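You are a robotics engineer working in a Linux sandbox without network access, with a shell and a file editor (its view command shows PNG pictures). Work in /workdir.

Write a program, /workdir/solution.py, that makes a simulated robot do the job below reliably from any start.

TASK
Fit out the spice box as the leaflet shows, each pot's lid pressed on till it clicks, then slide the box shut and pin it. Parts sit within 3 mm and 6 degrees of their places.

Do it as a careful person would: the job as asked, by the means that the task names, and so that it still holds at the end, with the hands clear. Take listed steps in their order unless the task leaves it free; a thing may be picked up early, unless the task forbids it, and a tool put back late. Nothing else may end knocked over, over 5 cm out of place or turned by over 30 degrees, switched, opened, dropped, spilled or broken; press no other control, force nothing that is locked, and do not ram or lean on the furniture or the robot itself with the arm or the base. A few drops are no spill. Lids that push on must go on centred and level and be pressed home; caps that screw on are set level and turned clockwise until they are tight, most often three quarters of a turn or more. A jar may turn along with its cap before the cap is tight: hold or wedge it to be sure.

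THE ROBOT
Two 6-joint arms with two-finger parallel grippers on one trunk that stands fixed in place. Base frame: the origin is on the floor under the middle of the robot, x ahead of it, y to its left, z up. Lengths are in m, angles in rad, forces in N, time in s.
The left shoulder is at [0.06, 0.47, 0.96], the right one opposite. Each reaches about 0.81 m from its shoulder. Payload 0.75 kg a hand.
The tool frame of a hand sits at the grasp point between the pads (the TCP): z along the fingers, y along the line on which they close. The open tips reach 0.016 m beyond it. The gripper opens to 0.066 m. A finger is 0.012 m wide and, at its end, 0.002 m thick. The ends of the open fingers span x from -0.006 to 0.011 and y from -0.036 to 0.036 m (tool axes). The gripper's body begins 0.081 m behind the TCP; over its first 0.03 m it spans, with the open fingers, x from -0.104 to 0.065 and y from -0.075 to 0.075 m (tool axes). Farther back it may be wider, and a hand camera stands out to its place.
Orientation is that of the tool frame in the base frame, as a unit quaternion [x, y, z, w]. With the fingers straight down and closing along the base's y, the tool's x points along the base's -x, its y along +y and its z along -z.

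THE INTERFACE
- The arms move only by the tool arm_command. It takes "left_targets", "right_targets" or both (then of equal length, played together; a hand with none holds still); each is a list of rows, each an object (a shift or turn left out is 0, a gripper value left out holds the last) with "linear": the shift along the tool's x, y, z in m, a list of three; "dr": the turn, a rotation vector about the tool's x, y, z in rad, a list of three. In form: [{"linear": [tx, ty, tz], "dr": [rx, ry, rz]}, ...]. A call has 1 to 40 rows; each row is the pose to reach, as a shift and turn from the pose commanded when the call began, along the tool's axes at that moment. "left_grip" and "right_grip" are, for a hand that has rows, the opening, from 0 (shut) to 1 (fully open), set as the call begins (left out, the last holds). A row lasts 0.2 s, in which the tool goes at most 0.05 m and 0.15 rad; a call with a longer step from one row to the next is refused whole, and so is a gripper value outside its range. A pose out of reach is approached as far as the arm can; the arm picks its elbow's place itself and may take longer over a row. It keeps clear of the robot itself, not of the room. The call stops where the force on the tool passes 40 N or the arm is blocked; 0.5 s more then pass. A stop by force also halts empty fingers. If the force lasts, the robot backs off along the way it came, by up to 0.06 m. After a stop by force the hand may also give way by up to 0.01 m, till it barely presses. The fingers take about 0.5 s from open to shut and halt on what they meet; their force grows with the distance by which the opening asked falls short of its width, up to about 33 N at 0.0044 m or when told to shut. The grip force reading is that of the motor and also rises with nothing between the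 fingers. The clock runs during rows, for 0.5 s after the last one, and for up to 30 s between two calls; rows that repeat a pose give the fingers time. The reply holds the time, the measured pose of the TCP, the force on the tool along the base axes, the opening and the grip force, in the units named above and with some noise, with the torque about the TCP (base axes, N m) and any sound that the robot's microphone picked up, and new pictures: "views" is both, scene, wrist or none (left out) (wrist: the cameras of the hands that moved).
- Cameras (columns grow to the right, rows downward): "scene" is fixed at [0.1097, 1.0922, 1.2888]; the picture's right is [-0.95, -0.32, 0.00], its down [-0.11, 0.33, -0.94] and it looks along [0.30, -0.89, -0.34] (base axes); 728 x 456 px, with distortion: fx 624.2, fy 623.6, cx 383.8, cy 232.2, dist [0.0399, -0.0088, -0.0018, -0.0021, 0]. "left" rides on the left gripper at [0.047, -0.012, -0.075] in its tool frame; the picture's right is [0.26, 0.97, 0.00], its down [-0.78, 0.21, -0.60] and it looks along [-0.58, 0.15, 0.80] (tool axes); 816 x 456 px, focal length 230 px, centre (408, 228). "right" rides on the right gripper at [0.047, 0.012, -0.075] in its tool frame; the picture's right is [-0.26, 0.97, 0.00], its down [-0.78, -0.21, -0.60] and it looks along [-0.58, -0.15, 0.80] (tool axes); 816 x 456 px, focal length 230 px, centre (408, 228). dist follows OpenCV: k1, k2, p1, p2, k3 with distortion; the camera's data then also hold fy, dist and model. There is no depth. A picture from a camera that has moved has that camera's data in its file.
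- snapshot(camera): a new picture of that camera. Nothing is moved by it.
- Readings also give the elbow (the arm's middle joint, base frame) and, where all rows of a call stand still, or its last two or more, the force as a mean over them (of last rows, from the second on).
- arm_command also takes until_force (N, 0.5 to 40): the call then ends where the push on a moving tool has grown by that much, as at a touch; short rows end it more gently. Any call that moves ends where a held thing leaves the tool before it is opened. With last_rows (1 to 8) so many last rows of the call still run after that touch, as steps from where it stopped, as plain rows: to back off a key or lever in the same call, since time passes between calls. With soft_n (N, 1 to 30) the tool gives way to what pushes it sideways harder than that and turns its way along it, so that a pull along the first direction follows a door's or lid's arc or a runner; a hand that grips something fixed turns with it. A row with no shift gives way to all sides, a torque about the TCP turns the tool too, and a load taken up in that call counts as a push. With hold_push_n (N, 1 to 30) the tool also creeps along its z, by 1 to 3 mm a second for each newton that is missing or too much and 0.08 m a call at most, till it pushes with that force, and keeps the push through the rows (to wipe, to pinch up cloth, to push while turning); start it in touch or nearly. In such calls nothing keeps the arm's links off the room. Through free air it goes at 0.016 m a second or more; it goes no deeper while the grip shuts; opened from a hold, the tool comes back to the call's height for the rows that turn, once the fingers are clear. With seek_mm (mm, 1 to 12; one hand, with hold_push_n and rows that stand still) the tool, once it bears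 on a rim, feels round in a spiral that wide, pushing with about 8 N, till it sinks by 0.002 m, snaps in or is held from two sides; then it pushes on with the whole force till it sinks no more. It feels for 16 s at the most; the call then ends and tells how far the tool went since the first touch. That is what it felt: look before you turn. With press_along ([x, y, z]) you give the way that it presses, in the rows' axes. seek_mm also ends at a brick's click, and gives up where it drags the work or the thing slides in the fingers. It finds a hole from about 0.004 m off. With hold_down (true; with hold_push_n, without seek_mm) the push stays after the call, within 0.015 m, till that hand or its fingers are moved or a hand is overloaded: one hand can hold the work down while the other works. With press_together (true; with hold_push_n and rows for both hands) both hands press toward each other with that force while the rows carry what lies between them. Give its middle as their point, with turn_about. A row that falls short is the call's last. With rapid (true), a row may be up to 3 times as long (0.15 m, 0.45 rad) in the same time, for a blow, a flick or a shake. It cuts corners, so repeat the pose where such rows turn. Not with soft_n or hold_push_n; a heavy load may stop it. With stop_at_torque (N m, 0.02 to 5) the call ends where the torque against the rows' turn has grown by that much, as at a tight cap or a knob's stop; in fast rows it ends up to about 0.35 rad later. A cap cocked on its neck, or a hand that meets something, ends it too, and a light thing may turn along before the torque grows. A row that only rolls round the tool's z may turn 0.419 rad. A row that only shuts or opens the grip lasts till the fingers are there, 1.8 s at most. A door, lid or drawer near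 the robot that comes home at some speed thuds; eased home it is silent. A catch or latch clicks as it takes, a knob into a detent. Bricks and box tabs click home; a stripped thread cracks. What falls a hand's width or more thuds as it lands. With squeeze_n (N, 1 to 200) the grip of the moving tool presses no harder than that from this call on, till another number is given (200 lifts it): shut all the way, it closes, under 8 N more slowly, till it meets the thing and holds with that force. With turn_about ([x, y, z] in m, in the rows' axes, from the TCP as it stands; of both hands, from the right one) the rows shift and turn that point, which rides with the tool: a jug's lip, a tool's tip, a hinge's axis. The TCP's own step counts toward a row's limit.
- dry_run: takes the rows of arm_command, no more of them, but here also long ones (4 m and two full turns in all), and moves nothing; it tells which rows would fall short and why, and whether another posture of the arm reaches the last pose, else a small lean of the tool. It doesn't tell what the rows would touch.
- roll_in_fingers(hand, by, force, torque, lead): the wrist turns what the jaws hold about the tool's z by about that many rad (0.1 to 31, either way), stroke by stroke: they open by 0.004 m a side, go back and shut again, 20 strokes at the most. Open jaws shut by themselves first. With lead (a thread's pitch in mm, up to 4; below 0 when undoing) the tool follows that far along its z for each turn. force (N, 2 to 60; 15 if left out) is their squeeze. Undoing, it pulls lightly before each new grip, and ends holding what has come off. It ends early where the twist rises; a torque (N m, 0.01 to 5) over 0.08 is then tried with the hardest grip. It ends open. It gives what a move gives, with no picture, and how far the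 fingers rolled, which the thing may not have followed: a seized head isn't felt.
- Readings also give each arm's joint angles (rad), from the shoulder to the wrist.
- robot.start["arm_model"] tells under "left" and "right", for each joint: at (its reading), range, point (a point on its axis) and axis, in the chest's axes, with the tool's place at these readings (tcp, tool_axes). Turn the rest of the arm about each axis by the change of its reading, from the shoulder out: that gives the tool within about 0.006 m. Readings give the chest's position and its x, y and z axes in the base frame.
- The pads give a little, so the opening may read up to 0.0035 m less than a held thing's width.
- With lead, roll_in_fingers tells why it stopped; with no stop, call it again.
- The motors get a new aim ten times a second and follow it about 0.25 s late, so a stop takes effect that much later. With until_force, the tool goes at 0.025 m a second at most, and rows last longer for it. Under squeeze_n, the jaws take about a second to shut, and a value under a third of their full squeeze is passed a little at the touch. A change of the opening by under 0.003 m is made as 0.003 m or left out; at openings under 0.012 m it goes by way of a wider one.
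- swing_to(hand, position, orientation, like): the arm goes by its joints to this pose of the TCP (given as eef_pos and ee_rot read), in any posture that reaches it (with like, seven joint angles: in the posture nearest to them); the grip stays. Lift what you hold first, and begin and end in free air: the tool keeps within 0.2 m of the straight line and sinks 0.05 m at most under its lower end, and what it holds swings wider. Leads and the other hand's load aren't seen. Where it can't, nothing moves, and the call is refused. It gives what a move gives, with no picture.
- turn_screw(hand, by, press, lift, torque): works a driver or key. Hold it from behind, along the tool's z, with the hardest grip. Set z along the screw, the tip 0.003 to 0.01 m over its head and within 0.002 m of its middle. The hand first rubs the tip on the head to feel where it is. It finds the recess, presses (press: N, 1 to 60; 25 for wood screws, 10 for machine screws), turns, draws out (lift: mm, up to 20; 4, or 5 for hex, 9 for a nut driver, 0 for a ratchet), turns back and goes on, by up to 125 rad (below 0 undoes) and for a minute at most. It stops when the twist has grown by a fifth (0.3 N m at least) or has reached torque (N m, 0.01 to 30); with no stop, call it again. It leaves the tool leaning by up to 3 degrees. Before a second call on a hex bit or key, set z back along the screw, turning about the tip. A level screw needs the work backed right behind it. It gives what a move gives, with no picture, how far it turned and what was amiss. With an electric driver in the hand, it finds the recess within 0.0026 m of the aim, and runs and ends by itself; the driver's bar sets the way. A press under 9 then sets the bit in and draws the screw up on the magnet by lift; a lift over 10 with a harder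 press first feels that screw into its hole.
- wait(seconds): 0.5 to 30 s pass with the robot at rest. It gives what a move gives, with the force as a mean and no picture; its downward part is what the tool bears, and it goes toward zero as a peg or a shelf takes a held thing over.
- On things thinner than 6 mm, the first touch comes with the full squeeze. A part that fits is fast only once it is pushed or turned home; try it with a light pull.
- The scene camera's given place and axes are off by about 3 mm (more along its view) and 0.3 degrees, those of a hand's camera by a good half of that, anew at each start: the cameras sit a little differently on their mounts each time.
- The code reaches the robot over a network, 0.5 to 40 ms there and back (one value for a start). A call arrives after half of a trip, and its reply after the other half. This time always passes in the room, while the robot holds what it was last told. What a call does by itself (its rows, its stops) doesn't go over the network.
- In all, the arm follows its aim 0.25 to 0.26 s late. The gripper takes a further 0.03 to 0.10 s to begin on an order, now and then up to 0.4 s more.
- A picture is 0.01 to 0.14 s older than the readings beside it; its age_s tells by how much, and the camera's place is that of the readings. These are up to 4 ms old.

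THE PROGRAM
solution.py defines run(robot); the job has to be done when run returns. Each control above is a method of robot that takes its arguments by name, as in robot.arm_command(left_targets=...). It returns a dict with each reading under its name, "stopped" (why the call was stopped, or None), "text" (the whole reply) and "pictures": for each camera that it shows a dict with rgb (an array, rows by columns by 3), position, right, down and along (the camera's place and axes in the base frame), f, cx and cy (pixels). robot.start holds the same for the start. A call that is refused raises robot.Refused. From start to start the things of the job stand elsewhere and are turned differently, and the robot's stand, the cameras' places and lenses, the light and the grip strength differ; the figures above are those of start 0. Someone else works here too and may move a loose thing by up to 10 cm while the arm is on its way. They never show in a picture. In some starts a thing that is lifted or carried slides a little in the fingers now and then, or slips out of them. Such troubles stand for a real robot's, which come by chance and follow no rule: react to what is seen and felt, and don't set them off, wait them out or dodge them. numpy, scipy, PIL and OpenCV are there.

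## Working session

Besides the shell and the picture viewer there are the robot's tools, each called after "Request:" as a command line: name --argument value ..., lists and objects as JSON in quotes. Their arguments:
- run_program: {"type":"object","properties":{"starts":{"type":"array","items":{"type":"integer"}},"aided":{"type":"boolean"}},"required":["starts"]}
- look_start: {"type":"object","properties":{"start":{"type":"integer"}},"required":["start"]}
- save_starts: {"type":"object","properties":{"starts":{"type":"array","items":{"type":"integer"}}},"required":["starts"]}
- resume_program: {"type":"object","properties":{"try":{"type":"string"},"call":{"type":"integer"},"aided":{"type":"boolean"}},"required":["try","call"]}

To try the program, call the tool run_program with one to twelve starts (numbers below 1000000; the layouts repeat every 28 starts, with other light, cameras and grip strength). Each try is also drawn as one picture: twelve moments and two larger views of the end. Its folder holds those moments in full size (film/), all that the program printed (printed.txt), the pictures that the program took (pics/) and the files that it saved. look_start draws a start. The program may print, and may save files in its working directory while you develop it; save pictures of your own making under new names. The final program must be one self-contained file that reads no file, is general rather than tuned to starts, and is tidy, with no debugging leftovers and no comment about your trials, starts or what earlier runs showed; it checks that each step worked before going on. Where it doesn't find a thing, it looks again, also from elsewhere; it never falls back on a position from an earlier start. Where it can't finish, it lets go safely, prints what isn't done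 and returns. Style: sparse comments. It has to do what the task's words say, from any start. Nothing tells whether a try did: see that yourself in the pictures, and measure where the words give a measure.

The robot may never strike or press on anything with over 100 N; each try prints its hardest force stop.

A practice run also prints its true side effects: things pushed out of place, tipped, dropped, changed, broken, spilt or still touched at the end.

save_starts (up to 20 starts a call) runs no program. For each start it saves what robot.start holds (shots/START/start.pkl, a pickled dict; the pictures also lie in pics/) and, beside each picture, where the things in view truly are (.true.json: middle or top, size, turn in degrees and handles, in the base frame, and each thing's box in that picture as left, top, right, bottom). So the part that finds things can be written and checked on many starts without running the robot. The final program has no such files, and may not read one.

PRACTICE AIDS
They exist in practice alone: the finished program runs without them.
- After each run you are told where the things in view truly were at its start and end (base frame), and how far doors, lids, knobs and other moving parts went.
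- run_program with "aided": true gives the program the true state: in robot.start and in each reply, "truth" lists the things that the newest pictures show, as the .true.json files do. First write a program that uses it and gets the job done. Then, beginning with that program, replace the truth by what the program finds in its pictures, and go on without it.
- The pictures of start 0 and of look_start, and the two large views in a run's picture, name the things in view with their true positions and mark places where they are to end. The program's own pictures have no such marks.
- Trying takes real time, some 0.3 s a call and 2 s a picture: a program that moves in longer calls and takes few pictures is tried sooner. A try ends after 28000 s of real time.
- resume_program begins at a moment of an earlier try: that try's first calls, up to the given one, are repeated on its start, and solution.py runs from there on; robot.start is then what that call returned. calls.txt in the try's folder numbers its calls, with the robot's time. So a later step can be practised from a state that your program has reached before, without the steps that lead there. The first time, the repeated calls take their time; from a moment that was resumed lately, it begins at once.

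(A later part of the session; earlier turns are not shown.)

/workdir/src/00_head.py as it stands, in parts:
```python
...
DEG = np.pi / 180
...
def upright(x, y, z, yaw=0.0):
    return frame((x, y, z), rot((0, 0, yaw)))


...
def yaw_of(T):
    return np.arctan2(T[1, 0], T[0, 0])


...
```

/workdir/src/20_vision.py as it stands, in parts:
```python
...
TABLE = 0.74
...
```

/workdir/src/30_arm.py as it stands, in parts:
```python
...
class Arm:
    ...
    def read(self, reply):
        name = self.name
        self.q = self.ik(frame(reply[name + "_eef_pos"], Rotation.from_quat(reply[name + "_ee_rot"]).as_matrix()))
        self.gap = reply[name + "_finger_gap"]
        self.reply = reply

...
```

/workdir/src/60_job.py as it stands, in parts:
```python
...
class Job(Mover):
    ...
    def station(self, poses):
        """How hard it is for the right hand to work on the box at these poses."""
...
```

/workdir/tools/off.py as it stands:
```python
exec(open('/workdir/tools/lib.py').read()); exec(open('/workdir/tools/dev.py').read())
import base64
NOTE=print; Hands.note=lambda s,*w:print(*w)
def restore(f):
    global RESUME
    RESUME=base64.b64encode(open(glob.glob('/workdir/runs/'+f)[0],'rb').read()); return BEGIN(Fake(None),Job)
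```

View /workdir/v/a.png

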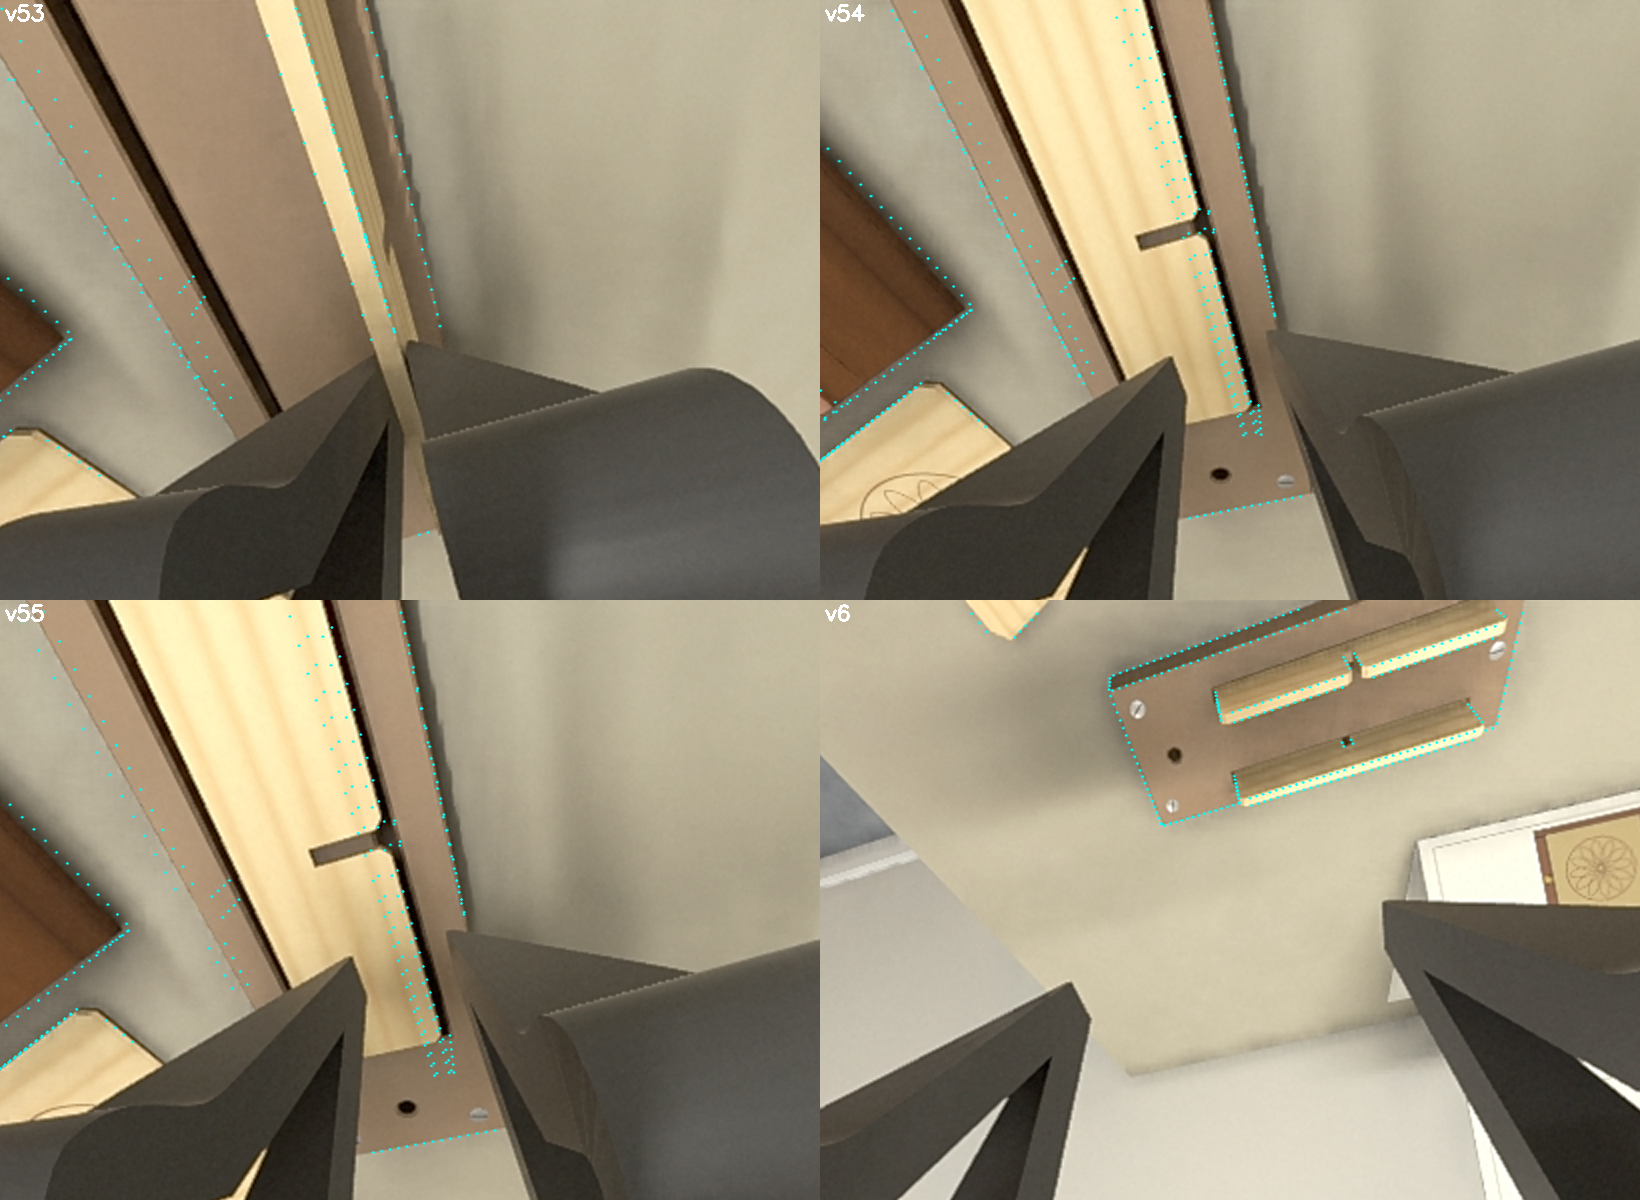

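```bash
cd /workdir; export OMP_NUM_THREADS=1 OPENBLAS_NUM_THREADS=1; cat > t.py <<'E'
exec(open('/workdir/tools/off.py').read())
for r in ('016_start56','016_start65'):
    J=restore(r+'/ck_01.pkl'); w=J.world; print(w.corner*1000,w.stand[:2,3]*1000,yaw_of(w.stand)/DEG,J.right.offset*1000)
    for yaw in range(-180,180,15): print(yaw,np.round(J.station(np.array([upright(x,y,TABLE,yaw*DEG) for x,y in((.45,-.3),(.44,-.25),(.45,-.2),(.44,-.35))]))*100),end='; ')
    print()
E
python3 t.py
```

```text
[ 348. -620.] [724. -90.] -3.0 [ -2.6   5.   -8.2   6.1  21.2 -27.4]
-180 [137. 126. 136. 172.]; -165 [147. 139. 147. 176.]; -150 [149. 146. 157. 171.]; -135 [139. 138. 158. 172.]; -120 [160. 137. 150. 237.]; -105 [113. 111.  88. 132.]; -90 [111. 112. 134. 131.]; -75 [112. 111. 133. 132.]; -60 [114. 113. 135. 115.]; -45 [ 53.  88. 136.  44.]; -30 [109.  98. 241.  87.]; -15 [851. 878. 948. 258.]; 0 [851. 878. 948. 817.]; 15 [851. 878. 948. 817.]; 30 [851. 878. 948. 817.]; 45 [851. 878. 948. 817.]; 60 [851. 878. 948.  96.]; 75 [ 83. 878. 948.  52.]; 90 [ 31.  69. 948.  34.]; 105 [14. 25. 93. 33.]; 120 [112. 113. 146. 132.]; 135 [111. 111. 135. 131.]; 150 [113. 112. 134. 134.]; 165 [119. 113. 134. 156.]; 
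[ 350. -628.] [ 720. -125.] -4.5 [-22.7  -1.1  -1.1  19.7  24.  -82.1]
-180 [138. 127. 136. 172.]; -165 [148. 140. 148. 177.]; -150 [150. 147. 158. 171.]; -135 [140. 138. 159. 173.]; -120 [160. 138. 151. 237.]; -105 [113. 111.  88. 132.]; -90 [111. 112. 134. 132.]; -75 [112. 111. 133. 132.]; -60 [114. 113. 135. 132.]; -45 [ 70. 104. 153.  58.]; -30 [109.  98. 242.  87.]; -15 [851. 878. 949. 259.]; 0 [851. 878. 949. 817.]; 15 [851. 878. 949. 817.]; 30 [851. 878. 949. 817.]; 45 [851. 878. 949. 817.]; 60 [851. 878. 949.  96.]; 75 [ 84. 878. 949.  53.]; 90 [ 31.  70. 949.  34.]; 105 [14. 26. 94. 33.]; 120 [112. 113. 147. 132.]; 135 [111. 111. 135. 131.]; 150 [113. 112. 134. 135.]; 165 [119. 113. 135. 157.]; 
```

```bash
cd /workdir && wc -l src/*.py && cat src/00_head.py src/10_shapes.py
```

```text
   72 src/00_head.py
  178 src/10_shapes.py
  181 src/20_vision.py
  230 src/30_arm.py
  353 src/40_world.py
  263 src/50_hands.py
  120 src/55_room.py
  230 src/60_job.py
 1627 total
"""Fit out the spice box: dividers, pots, pot lids, sliding lid and pin."""
from collections import namedtuple
from functools import lru_cache

import cv2
import numpy as np
from scipy.ndimage import gaussian_filter1d
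from scipy.spatial.transform import Rotation

MM = 0.001
DEG = np.pi / 180
UP = np.array([0.0, 0.0, 1.0])
RNG = np.random.default_rng(0)


# ---------------------------------------------------------------- geometry

def unit(v):
    v = np.asarray(v, float)
    return v / np.maximum(np.linalg.norm(v, axis=-1, keepdims=True), 1e-12)


def wrap(a):
    return (a + np.pi) % (2 * np.pi) - np.pi


def rot(v):
    return cv2.Rodrigues(np.array(v, float))[0]


def rotvec(R):
    return Rotation.from_matrix(R[:3, :3]).as_rotvec()


def frame(p=(0, 0, 0), R=None):
    T = np.eye(4)
    T[:3, 3] = p
    if R is not None:
        T[:3, :3] = R
    return T


def upright(x, y, z, yaw=0.0):
    return frame((x, y, z), rot((0, 0, yaw)))


def inv(T):
    return frame(-T[:3, :3].T @ T[:3, 3], T[:3, :3].T)


def apply(T, P):
    return np.asarray(P, float) @ T[:3, :3].T + T[:3, 3]


def nudge(d):
    return frame(d[:3], rot(d[3:]))


def twist(T):
    return np.r_[T[:3, 3], rotvec(T)]


def yaw_of(T):
    return np.arctan2(T[1, 0], T[0, 0])


def shifted(T, d):
    return frame(T[:3, 3] + d, T[:3, :3])


def heading(a):
    return np.array([np.cos(a), np.sin(a), 0.0])
# ---------------------------------------------------------------- shapes

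NEAR, BOTH, FAR = 1, 0, -1


class Shape:
    """A part in its own frame, given in mm.

    lines are edges (a, b); rings are circular edges (radius, z, the side that shows, x); faint ones need not show.
    drums are solids about z (radius, z, radius, z); blocks are solids (low corner, high corner).
    skin maps a colour to points that have it.
    """

    def __init__(self, lines=(), rings=(), faint=(), drums=(), blocks=(), skin=None, step=3.5):
        self.drums = np.array(drums, float).reshape(-1, 4) * MM
        self.blocks = np.array(blocks, float).reshape(-1, 2, 3) * MM
        self.skin = {colour: np.array(points, float) * MM for colour, points in (skin or {}).items()}
        self.step = step * MM
        parts = [self.along(np.array(a) * MM, np.array(b) * MM) for a, b in lines]
        for k, (radius, z, side, *x) in enumerate([*rings, *faint]):
            a = np.linspace(0, 2 * np.pi, max(12, int(2 * np.pi * radius / step)), endpoint=False)
            out = np.c_[np.cos(a), np.sin(a), 0 * a]
            parts.append(((radius * out + (sum(x), 0, z)) * MM, np.cross(UP, out), side * out, np.full(len(a), k < len(rings))))
        self.points, self.tangents, self.facing, self.sure = (np.concatenate(column) for column in zip(*parts))
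        self.low, self.high = self.points.min(0), self.points.max(0)
        self.middle = (self.low + self.high) / 2
        self.radius = np.hypot(*self.points[:, :2].T).max()

    def along(self, a, b):
        n = max(1, int(np.linalg.norm(b - a) / self.step))
        return a + np.outer((np.arange(n) + 0.5) / n, b - a), np.tile(unit(b - a), (n, 1)), np.zeros((n, 3)), np.ones(n, bool)

    def edges(self, eye):
        """The edge points that face `eye`, the outline of the drums included; their tangents; which are sure to show."""
        parts = [(self.points, self.tangents, self.facing, self.sure)]
        far, towards = np.hypot(*eye[:2]), np.arctan2(eye[1], eye[0])
        for r0, z0, r1, z1 in self.drums:
            r = r0 + (r1 - r0) * (eye[2] - z0) / (z1 - z0)
            if abs(r) < 0.9 * far:
                for side in (-1, 1):
                    out = heading(towards + side * np.arccos(r / far))
                    parts.append(self.along(r0 * out + z0 * UP, r1 * out + z1 * UP))
        P, T, facing, sure = (np.concatenate(column) for column in zip(*parts))
        keep = ((facing * (eye - P)).sum(1) >= 0) & ~self.hides(P, eye)
        return P[keep], T[keep], sure[keep]

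    def hides(self, P, eye, shrink=0.4 * MM):
        """Which points the solids hide from `eye`."""
        d = eye - P
        d[np.abs(d) < 1e-9] = 1e-9
        hidden = np.zeros(len(P), bool)
        for low, high in self.blocks:
            a, b = (low + shrink - P) / d, (high - shrink - P) / d
            hidden |= np.maximum(np.minimum(a, b).max(1), 0) < np.minimum(np.maximum(a, b).min(1), 1)
        for r0, z0, r1, z1 in self.drums:
            square = (d[:, :2] ** 2).sum(1)
            mid = -(P[:, :2] * d[:, :2]).sum(1) / square
            half = np.sqrt(np.maximum(mid ** 2 - ((P[:, :2] ** 2).sum(1) - (min(r0, r1) - shrink) ** 2) / square, 0))
            a, b = (z0 + shrink - P[:, 2]) / d[:, 2], (z1 - shrink - P[:, 2]) / d[:, 2]
            hidden |= np.maximum(np.maximum(np.minimum(a, b), mid - half), 0) < np.minimum(np.maximum(a, b), mid + half)
        return hidden

    def distance(self, P, sideways=1.0):
        """How near the points come to the solids, up to 3 cm; distance sideways is scaled by `sideways`."""
        P = P[(np.abs(P - self.middle) < self.high - self.middle + 0.03).all(1)]
        gaps = [(np.abs(P - (low + high) / 2) - (high - low) / 2) * (sideways, sideways, 1) for low, high in self.blocks]
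        gaps += [np.c_[(np.hypot(P[:, 0], P[:, 1]) - max(r0, r1)) * sideways, np.abs(P[:, 2] - (z0 + z1) / 2) - (z1 - z0) / 2]
                 for r0, z0, r1, z1 in self.drums]
        return min((np.linalg.norm(np.maximum(g, 0), axis=1) + np.minimum(g.max(1), 0)).min(initial=0.03) for g in gaps)


def mirrored(lines, *axes):
    lines = np.array(lines, float)
    for axis in axes:
        lines = np.vstack([lines, lines * np.where(np.arange(3) == axis, -1, 1)])
    return list(lines)


def outline(*corners):
    return list(zip(corners[:-1], corners[1:]))


def spots(xs, ys, z):
    return [(x, y, z) for x in xs for y in ys]


def circlet(radius, z, n=8):
    return [radius * heading(2 * np.pi * k / n) + z * UP for k in range(n)]


def box_shape():
    a, b, top, sill, floor = 73.6, 71.0, 68.7, 55.8, 6.3
    lines = mirrored(outline((-64.5, 62, top), (a, 62, top), (a, b, top), (-a, b, top), (-a, b, 0), (a, b, 0), (a, b, top))
                     + [((-64.5, 62, floor), (59.4, 62, floor)), ((-a, 0, top), (-a, b, top)),
                        ((-64.5, 0, top), (-64.5, 62, top)), ((a, 0, sill), (a, 62, sill)),
                        ((59.4, 0, sill), (59.4, 62, sill))]
                     + [((x, 0, z), (x, y, z)) for x, y, z in ((a, b, 0), (-a, b, 0), (-64.5, 62, floor), (59.4, 62, floor))], 1)
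    blocks = [((-a, -b, 0), (a, b, floor)), ((-a, -b, 0), (a, -62, top)), ((-a, 62, 0), (a, b, top)),
              ((-a, -b, 0), (-64.5, b, top)), ((59.4, -b, 0), (a, b, sill))]
    skin = spots((-69,), (-60, -20, 20, 60), top) + spots((-30, 0, 30, 60), (-66.5, 66.5), top) + spots((66,), (-40, 40), sill)
    return Shape(lines, [(4.0, sill, BOTH, 66.5)], blocks=blocks, skin={"walnut": skin})


def cover_shape():
    a, b, plate, top = 71.0, 65.5, 5.0, 17.5
    lines = mirrored([((-65, b, 3.6), (a, b, 3.6)), ((-65, b, 0), (a, b, 0)), ((a, 0, 0), (a, b, 0)),
                      ((-a, 0, 3), (-a, 59, 3)), ((a, 61.3, plate), (a, 61.3, top))]
                     + outline((a, 0, top), (a, 61.3, top), (57, 61.3, top), (57, 0, top))
                     + outline((57, 61.3, top), (57, 61.3, plate), (57, 0, plate)) + [((57, 61.3, plate), (a, 61.3, plate))], 1)
    blocks = [((-68, -b, 0), (a, b, 3.6)), ((-66, -64, 0), (a, 64, plate)), ((57, -61.3, 0), (a, 61.3, top))]
    return Shape(lines, [(43.1, plate, BOTH, -5.2), (4.0, top, BOTH, 64)], blocks=blocks,
                 skin={"walnut": spots((64,), (-50, -32, -15, 15, 32, 50), top),
                       "maple": spots((-58, 40), (-52, 52), plate) + spots((-5,), (-54, 54), plate)})


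def divider_edges(slot_up):
    mouth = 38 if slot_up else 0
    return mirrored([((5, 2, 38), (57.5, 2, 38)), ((5, 2, 0), (57.5, 2, 0)), ((61.5, 2, 4), (61.5, 2, 34)),
                     ((2.4, 2, 19), (2.4, 2, abs(mouth - 3))), ((0, 2, 38 - mouth), (5, 2, 38 - mouth))], 0, 1)


def divider_shape(slot_up):
    return Shape(divider_edges(slot_up), blocks=[((-61.5, -2, 0), (61.5, 2, 38))],
                 skin={"maple": spots((-45, -30, -15, 15, 30, 45), (0,), 38)})


def rack_shape(loaded):
    lines = [line for z in (0, 17) for line in outline((-35, -110, z), (35, -110, z), (35, 80, z), (-35, 80, z), (-35, -110, z))]
    lines += [((x, y, 0), (x, y, 17)) for x in (-35, 35) for y in (-110, 80)]
    blocks = [((-35, -110, 0), (35, 80, 17))]
    for x in (-20, 20) if loaded else ():
        lines += list(np.array(divider_edges(x < 0))[..., [1, 0, 2]] + (x, 0, 6))
        blocks.append(((x - 2, -61.5, 6), (x + 2, 61.5, 44)))
    return Shape(lines, blocks=blocks,
                 skin={"oak": spots((-18, 18), (-100, -82), 17) + spots((-10, 10), (74,), 17) + spots((-31,), (-40, 0, 40), 17)})


def pot_shape(colour):
    return Shape(rings=[(24.2, 32, BOTH), (20.8, 31.8, NEAR), (20.8, 31, FAR), (25, 2, BOTH)], faint=[(25, 21, NEAR), (25, 22.3, NEAR)],
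                 drums=[(25, 0, 25, 31)], skin={colour: circlet(25, 10, 16), "rim": circlet(22.8, 32)}, step=2.5)


def lid_shape(colour):
    return Shape(rings=[(25, 6, BOTH), (25, 9.5, FAR)], faint=[(23.5, 11, NEAR), (7, 11, NEAR), (7, 20.5, BOTH), (5.5, 22, BOTH)],
                 drums=[(25, 6, 25, 9.5), (7, 11, 7, 20.5)], skin={colour: circlet(19, 11) + circlet(12, 11, 4) + [(0, 0, 22)]}, step=2.5)


def pin_shape(head=7, neck=30, shaft=2.9, taper=5, tip=1.3, top=43.3, crown=5.2):
    return Shape(rings=[(head, top, BOTH), (head, neck, BOTH), (tip, 0, BOTH)],
                 drums=[(tip, 0, shaft, taper), (shaft, taper, shaft, neck), (head, neck, head, top)],
                 skin={"brass": circlet(4.5, 33) + circlet(4.5, 40) + circlet(1.5, 12, 4) + circlet(1.5, 22, 4)}, step=2.0)


# The finger at +y, measured from its pad, and the places of the hand cameras, in the tool frame.
FINGER_EDGES = np.array([[(-2.1, 0.15, 15.03), (-26.51, 6.83, -53.3)], [(7.68, 2.23, 16.3), (18.65, 24.85, -37.11)],
                         [(-16.44, 7.12, -55.75), (17, 7.57, -55.83)], [(10.62, 5.79, -44.04), (19.48, 7.26, -53.47)],
                         [(-0.98, -0.02, 15.64), (7.99, 0.15, 16.01)], [(2.01, 2.04, -3.69), (10.25, 6.06, -44.08)],
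                         [(1.04, 2.16, -3.05), (-17.99, 7.32, -56.34)]])
FINGER_CORNERS = np.array([(-2, 0, 16), (8, 0, 16), (8, 2.3, 16), (-2, 2.3, 16), (18.7, 25, -37), (-27, 7, -54),
                           (19, 5, -40), (25, 27, -47), (27, 7, -52), (29, 29, -57), (20, 30, -68), (-25, 30, -68), (-25, 7, -68)])
MOUNTS = {"left": nudge(np.array([0.047, -0.0126, -0.076, -0.5440, -0.4184, 1.2638])),
          "right": nudge(np.array([0.047, 0.0126, -0.076, -0.4478, -0.5823, 1.7594]))}


def fingers(points, gap):
    """Points of one finger (mm), placed on both fingers at this opening."""
    return [(points + (0, gap / MM / 2, 0)) * (1, side, 1) for side in (-1, 1)]


@lru_cache(64)
def hand_points(gap):
    """Points on the fingers and on the hand's body, in the tool frame."""
    finger = np.array([(x, y, 16 - up) for up in np.arange(0, 85, 4.0) ** 1.5 / 9.2
                       for x in np.linspace(max(-2 - 0.36 * up, -27), min(8 + 0.21 * up + 0.4 * max(up - 53, 0), 29), 4)
                       for y in (0.097 * up, min(2.3 + 0.425 * up, 30))])
    body = spots(np.linspace(-104, 65, 12), np.linspace(-75, 75, 11), -77)
    body += [p for z in (-110, -150, -200) for p in spots((-112, 70), np.linspace(-80, 80, 6), z) + spots((-60, -20, 20), (-80, 80), z)]
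    return np.vstack([*fingers(finger, gap), body]) * MM
```

```bash
cd /workdir && cat src/20_vision.py
```

```text
# ---------------------------------------------------------------- pictures

FOCAL = 229.7
CENTRE = np.array([407.5, 227.5])
TABLE = 0.74

# Colours against the table's: mean and spread of log(red / green), log(blue / green) and log(brightness).
COLOURS = {"red": ((0.92, -0.03, 0.0), (0.22, 0.1, 0.45)), "yellow": ((0.14, -1.0, 0.1), (0.1, 0.25, 0.35)),
           "green": ((-0.65, -0.4, -0.35), (0.2, 0.13, 0.45)), "blue": ((-0.28, 0.56, -0.25), (0.18, 0.16, 0.5)),
           "walnut": ((0.39, -0.22, -0.2), (0.06, 0.08, 0.4)), "maple": ((0.01, -0.13, 0.24), (0.07, 0.12, 0.18)),
           "oak": ((0.16, -0.13, -0.24), (0.04, 0.05, 0.25)), "rim": ((0.03, -0.13, 0.15), (0.07, 0.09, 0.25)),
           "brass": ((0.14, -0.75, -0.1), (0.09, 0.23, 0.4))}


def project(P):
    return FOCAL * P[..., :2] / np.maximum(P[..., 2:], 0.003) + CENTRE


def lookup(image, u):
    x, y = np.clip(np.rint(u), 0, [image.shape[1] - 1, image.shape[0] - 1]).astype(int).reshape(-1, 2).T
    return image[y, x].reshape(u.shape[:-1] + image.shape[2:])


def image_motion(R, C, T):
    """For camera points C on edges along T: the edges' normals, and how far a shift moves the points along them."""
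    normal = unit(np.c_[T[:, 2] * C[:, 1] - T[:, 1] * C[:, 2], T[:, 0] * C[:, 2] - T[:, 2] * C[:, 0]])
    z = np.maximum(C[:, 2:], 0.003)
    return normal, np.c_[normal, -(normal * C[:, :2]).sum(1, keepdims=True) / z] * FOCAL / z @ R


class Match:
    """A shape's pose in the camera frame, with the information behind it and how well its edges were met."""

    def __init__(self, X, info=None, pull=None, quality=0.0, seen=0.0):
        self.X, self.info, self.pull, self.quality, self.seen = X, info, pull, quality, seen


class View:
    """One picture of a hand camera."""

    def __init__(self, arm, rgb):
        self.arm, self.q, self.rgb = arm, arm.q, rgb
        self.image = np.sqrt(rgb.astype(np.float32) * 255)
        self.free = np.zeros(rgb.shape[:2], np.uint8)
        self.free[4:-4, 4:-4] = 1
        for corners in fingers(FINGER_CORNERS, arm.gap):
            hull = cv2.convexHull(np.rint(project(apply(inv(arm.mount), corners * MM))).astype(np.int32))
            cv2.fillConvexPoly(self.free, hull, 0)
            cv2.polylines(self.free, [hull], True, 0, 7)
        self.cache = {}

    @property
    def camera(self):
        return self.arm.fk(self.q + self.arm.offset) @ self.arm.mount

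    def shows(self, C):
        return (C[..., 2] > 0.01) & (lookup(self.free, project(C)) > 0)

    def colour(self, name):
        """How much each pixel looks like this colour, from 0 to 1."""
        if "tone" not in self.cache:
            rgb = cv2.GaussianBlur(self.rgb.astype(np.float32), (0, 0), 0.8) + 5
            tone = np.log(np.dstack([rgb[..., 0] / rgb[..., 1], rgb[..., 2] / rgb[..., 1], rgb.max(2)]))
            C = apply(inv(self.camera), spots(np.arange(0.34, 0.7, 0.006), np.arange(-0.52, 0.46, 0.01), TABLE))
            table = lookup(tone, project(C[self.shows(C)])).reshape(-1, 3)
            table = table[(np.abs(table[:, :2] - (0.06, -0.22)) < (0.2, 0.26)).all(1)]
            if len(table) > 150:
                self.arm.table_tone = np.median(table, 0)
            self.cache["tone"] = tone - self.arm.table_tone.astype(np.float32)
        if name not in self.cache:
            mean, spread = np.float32(COLOURS[name])
            self.cache[name] = 1 / (1 + ((((self.cache["tone"] - mean) / spread) ** 2).sum(2) / 7) ** 3)
        return self.cache[name]

    def contrast(self):
        """For eight directions, how near each pixel is to an edge across that direction."""
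        if "contrast" not in self.cache:
            gx, gy = (cv2.Sobel(cv2.GaussianBlur(self.image, (0, 0), 0.7), -1, k, 1 - k) / 8 for k in (1, 0))
            xx, xy, yy = (gx * gx).sum(2), (gx * gy).sum(2), (gy * gy).sum(2)
            maps = []
            for c, s, _ in map(heading, np.arange(8) * np.pi / 8):
                across = np.float32(c * c) * xx + np.float32(2 * c * s) * xy + np.float32(s * s) * yy
                strong = (across / (xx + yy + 30)) ** 3
                maps.append(cv2.GaussianBlur(cv2.dilate(strong, np.ones((3, 3))), (0, 0), 1.2))
            self.cache["contrast"] = np.dstack(maps)
        return self.cache["contrast"]

    def visible(self, X, P, solids, shrink=0.4 * MM):
        """Which points P of the frame X are in plain view; solids are (shape, pose in the camera frame)."""
        C = apply(X, P)
        ok = self.shows(C)
        for shape, Y in solids:
            if ok.any():
                back = inv(Y)
                ok[ok] = ~shape.hides(apply(back, C[ok]), back[:3, 3], shrink)
        return ok

    def likeness(self, shape, X, others=()):
        """How well the picture has the shape's colours at this pose: the worst colour counts."""
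        scores = []
        for colour, P in shape.skin.items():
            ok = self.visible(X, P, [*others, (shape, X)][:len(others) + (colour != "brass")])
            if ok.sum() < 2 and not scores:
                return 0.0
            if ok.sum() >= 2:
                scores.append(lookup(self.colour(colour), project(apply(X, P[ok]))).mean())
        return min(scores)

    def peaks(self, u, normal, reach):
        """The four strongest edges within `reach` pixels along each normal: their offsets and weights."""
        s = np.arange(-reach - 3, reach + 3.01, 0.5)
        profile = 0
        for k in range(-2, 3):
            at = np.float32((u + k * normal[:, ::-1] * (-1, 1))[:, None] + s[:, None] * normal[:, None])
            profile = profile + cv2.remap(self.image, at[..., 0], at[..., 1], cv2.INTER_LINEAR, None, cv2.BORDER_REPLICATE)
        g = np.linalg.norm(gaussian_filter1d(profile, 1.2, axis=1, order=1), axis=2) * 0.4
        tops = np.where((g[:, 1:-1] > g[:, :-2]) & (g[:, 1:-1] >= g[:, 2:]) & (np.abs(s[1:-1]) <= reach), g[:, 1:-1], 0)
        k, row = np.argsort(-tops, 1)[:, :4], np.arange(len(u))[:, None]
        a, b, c, strength = g[row, k], g[row, k + 1], g[row, k + 2], tops[row, k]
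        offsets = s[k + 1] + np.clip(0.25 * (a - c) / np.minimum(a - 2 * b + c, -1e-9), -0.5, 0.5)
        return offsets, strength ** 2 / (strength ** 2 + 16) * np.sqrt(strength / (strength.max(1, keepdims=True) + 1e-6))

    def fit(self, shape, guess, prior, others=()):
        """Fit a shape to the picture's edges; `prior` is the covariance of the guess, in the shape's frame."""
        X, stiff, reach = guess, np.linalg.inv(prior + 1e-9 * np.eye(6)), None
        for _ in range(6):
            P, T, sure = shape.edges(inv(X)[:3, 3])
            ok = self.visible(X, P, others)
            if (ok & sure).sum() < 8:
                return Match(guess)
            P, T, C = P[ok], T[ok] @ X[:3, :3].T, apply(X, P[ok])
            normal, J = image_motion(X[:3, :3], C, T)
            J = np.c_[J, np.cross(P, J)]
            spacing = np.linalg.norm(project(C + shape.step * T) - project(C), axis=1)
            share = np.minimum(spacing / 5, 1)
            last = reach == 3
            reach = int(np.clip(reach / 3 if reach else 2.7 * np.sqrt(np.percentile((J @ prior * J).sum(1), 85)) + 2, 3, 30))
            offsets, weights = self.peaks(project(C), normal, reach)
            d, w, met = consensus(J, offsets, weights, share, stiff, twist(inv(guess) @ X), reach)
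            X = X @ nudge(d)
            if last:
                break
        A = J.T * w * share / 0.5 ** 2
        return Match(X, A @ J, A @ (met - J @ d), np.average(w, weights=spacing * sure[ok]), ok[sure].mean())


def consensus(J, offsets, weights, share, stiff, gone, reach):
    """The pose step that most edge points agree on, with each point's weight and offset."""
    width = max(0.7, reach / 10)
    steps = np.zeros((1, 6))
    if reach > 3:
        chance = (weights ** 3 * share[:, None]).ravel() + 1e-9
        pick = RNG.choice(len(chance), (900, 7), p=chance / chance.sum())
        A = J[pick // 4] * (np.arange(7) < RNG.integers(3, 8, (900, 1)))[..., None]
        b = (A * offsets.ravel()[pick][..., None]).sum(1) - stiff @ gone
        steps = np.vstack([steps, np.linalg.solve(A.transpose(0, 2, 1) @ A + stiff, b[..., None])[..., 0]])
    for k in range(7):
        some = slice(None, None, 1 + len(J) // 120 if k == 0 else 1)
        votes = weights[some] * np.exp(-0.5 * (((steps @ J[some].T)[..., None] - offsets[some]) / width) ** 2)
        score = (votes.max(2) * share[some]).sum(1) * some.step - 0.5 * ((steps + gone) @ stiff * (steps + gone)).sum(1)
        best = np.argsort(-score)[:12]
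        w, met = votes[best].max(2), offsets[some][np.arange(votes.shape[1]), votes[best].argmax(2)]
        if k < 6:
            A = J[some].T * (w * share[some] * some.step / width ** 2)[:, None]
            steps = np.linalg.solve(A @ J[some] + stiff, A @ met[..., None] - (stiff @ gone)[:, None])[..., 0]
    return steps[best[0]], w[0], met[0]


def calibrate_camera(arm, shots):
    """Find the camera's place on the hand from the fingers' edges in pictures (rgb, opening)."""
    prior = np.diag(np.array([1.5 * MM] * 3 + [0.0018] * 3) ** 2)
    nominal = inv(MOUNTS[arm.name])
    info, pull = np.linalg.inv(prior), np.zeros(6)
    ends = FINGER_EDGES + 0.07 * (FINGER_EDGES[:, ::-1] - FINGER_EDGES)
    for rgb, gap in shots:
        view = View(arm, rgb)
        view.free[4:-4, 4:-4] = 1
        match = view.fit(Shape(np.vstack(fingers(ends, gap)), step=2), nominal, prior)
        info += match.info
        pull += match.info @ twist(inv(nominal) @ match.X) + match.pull
    arm.mount = inv(nominal @ nudge(np.linalg.solve(info, pull)))
```

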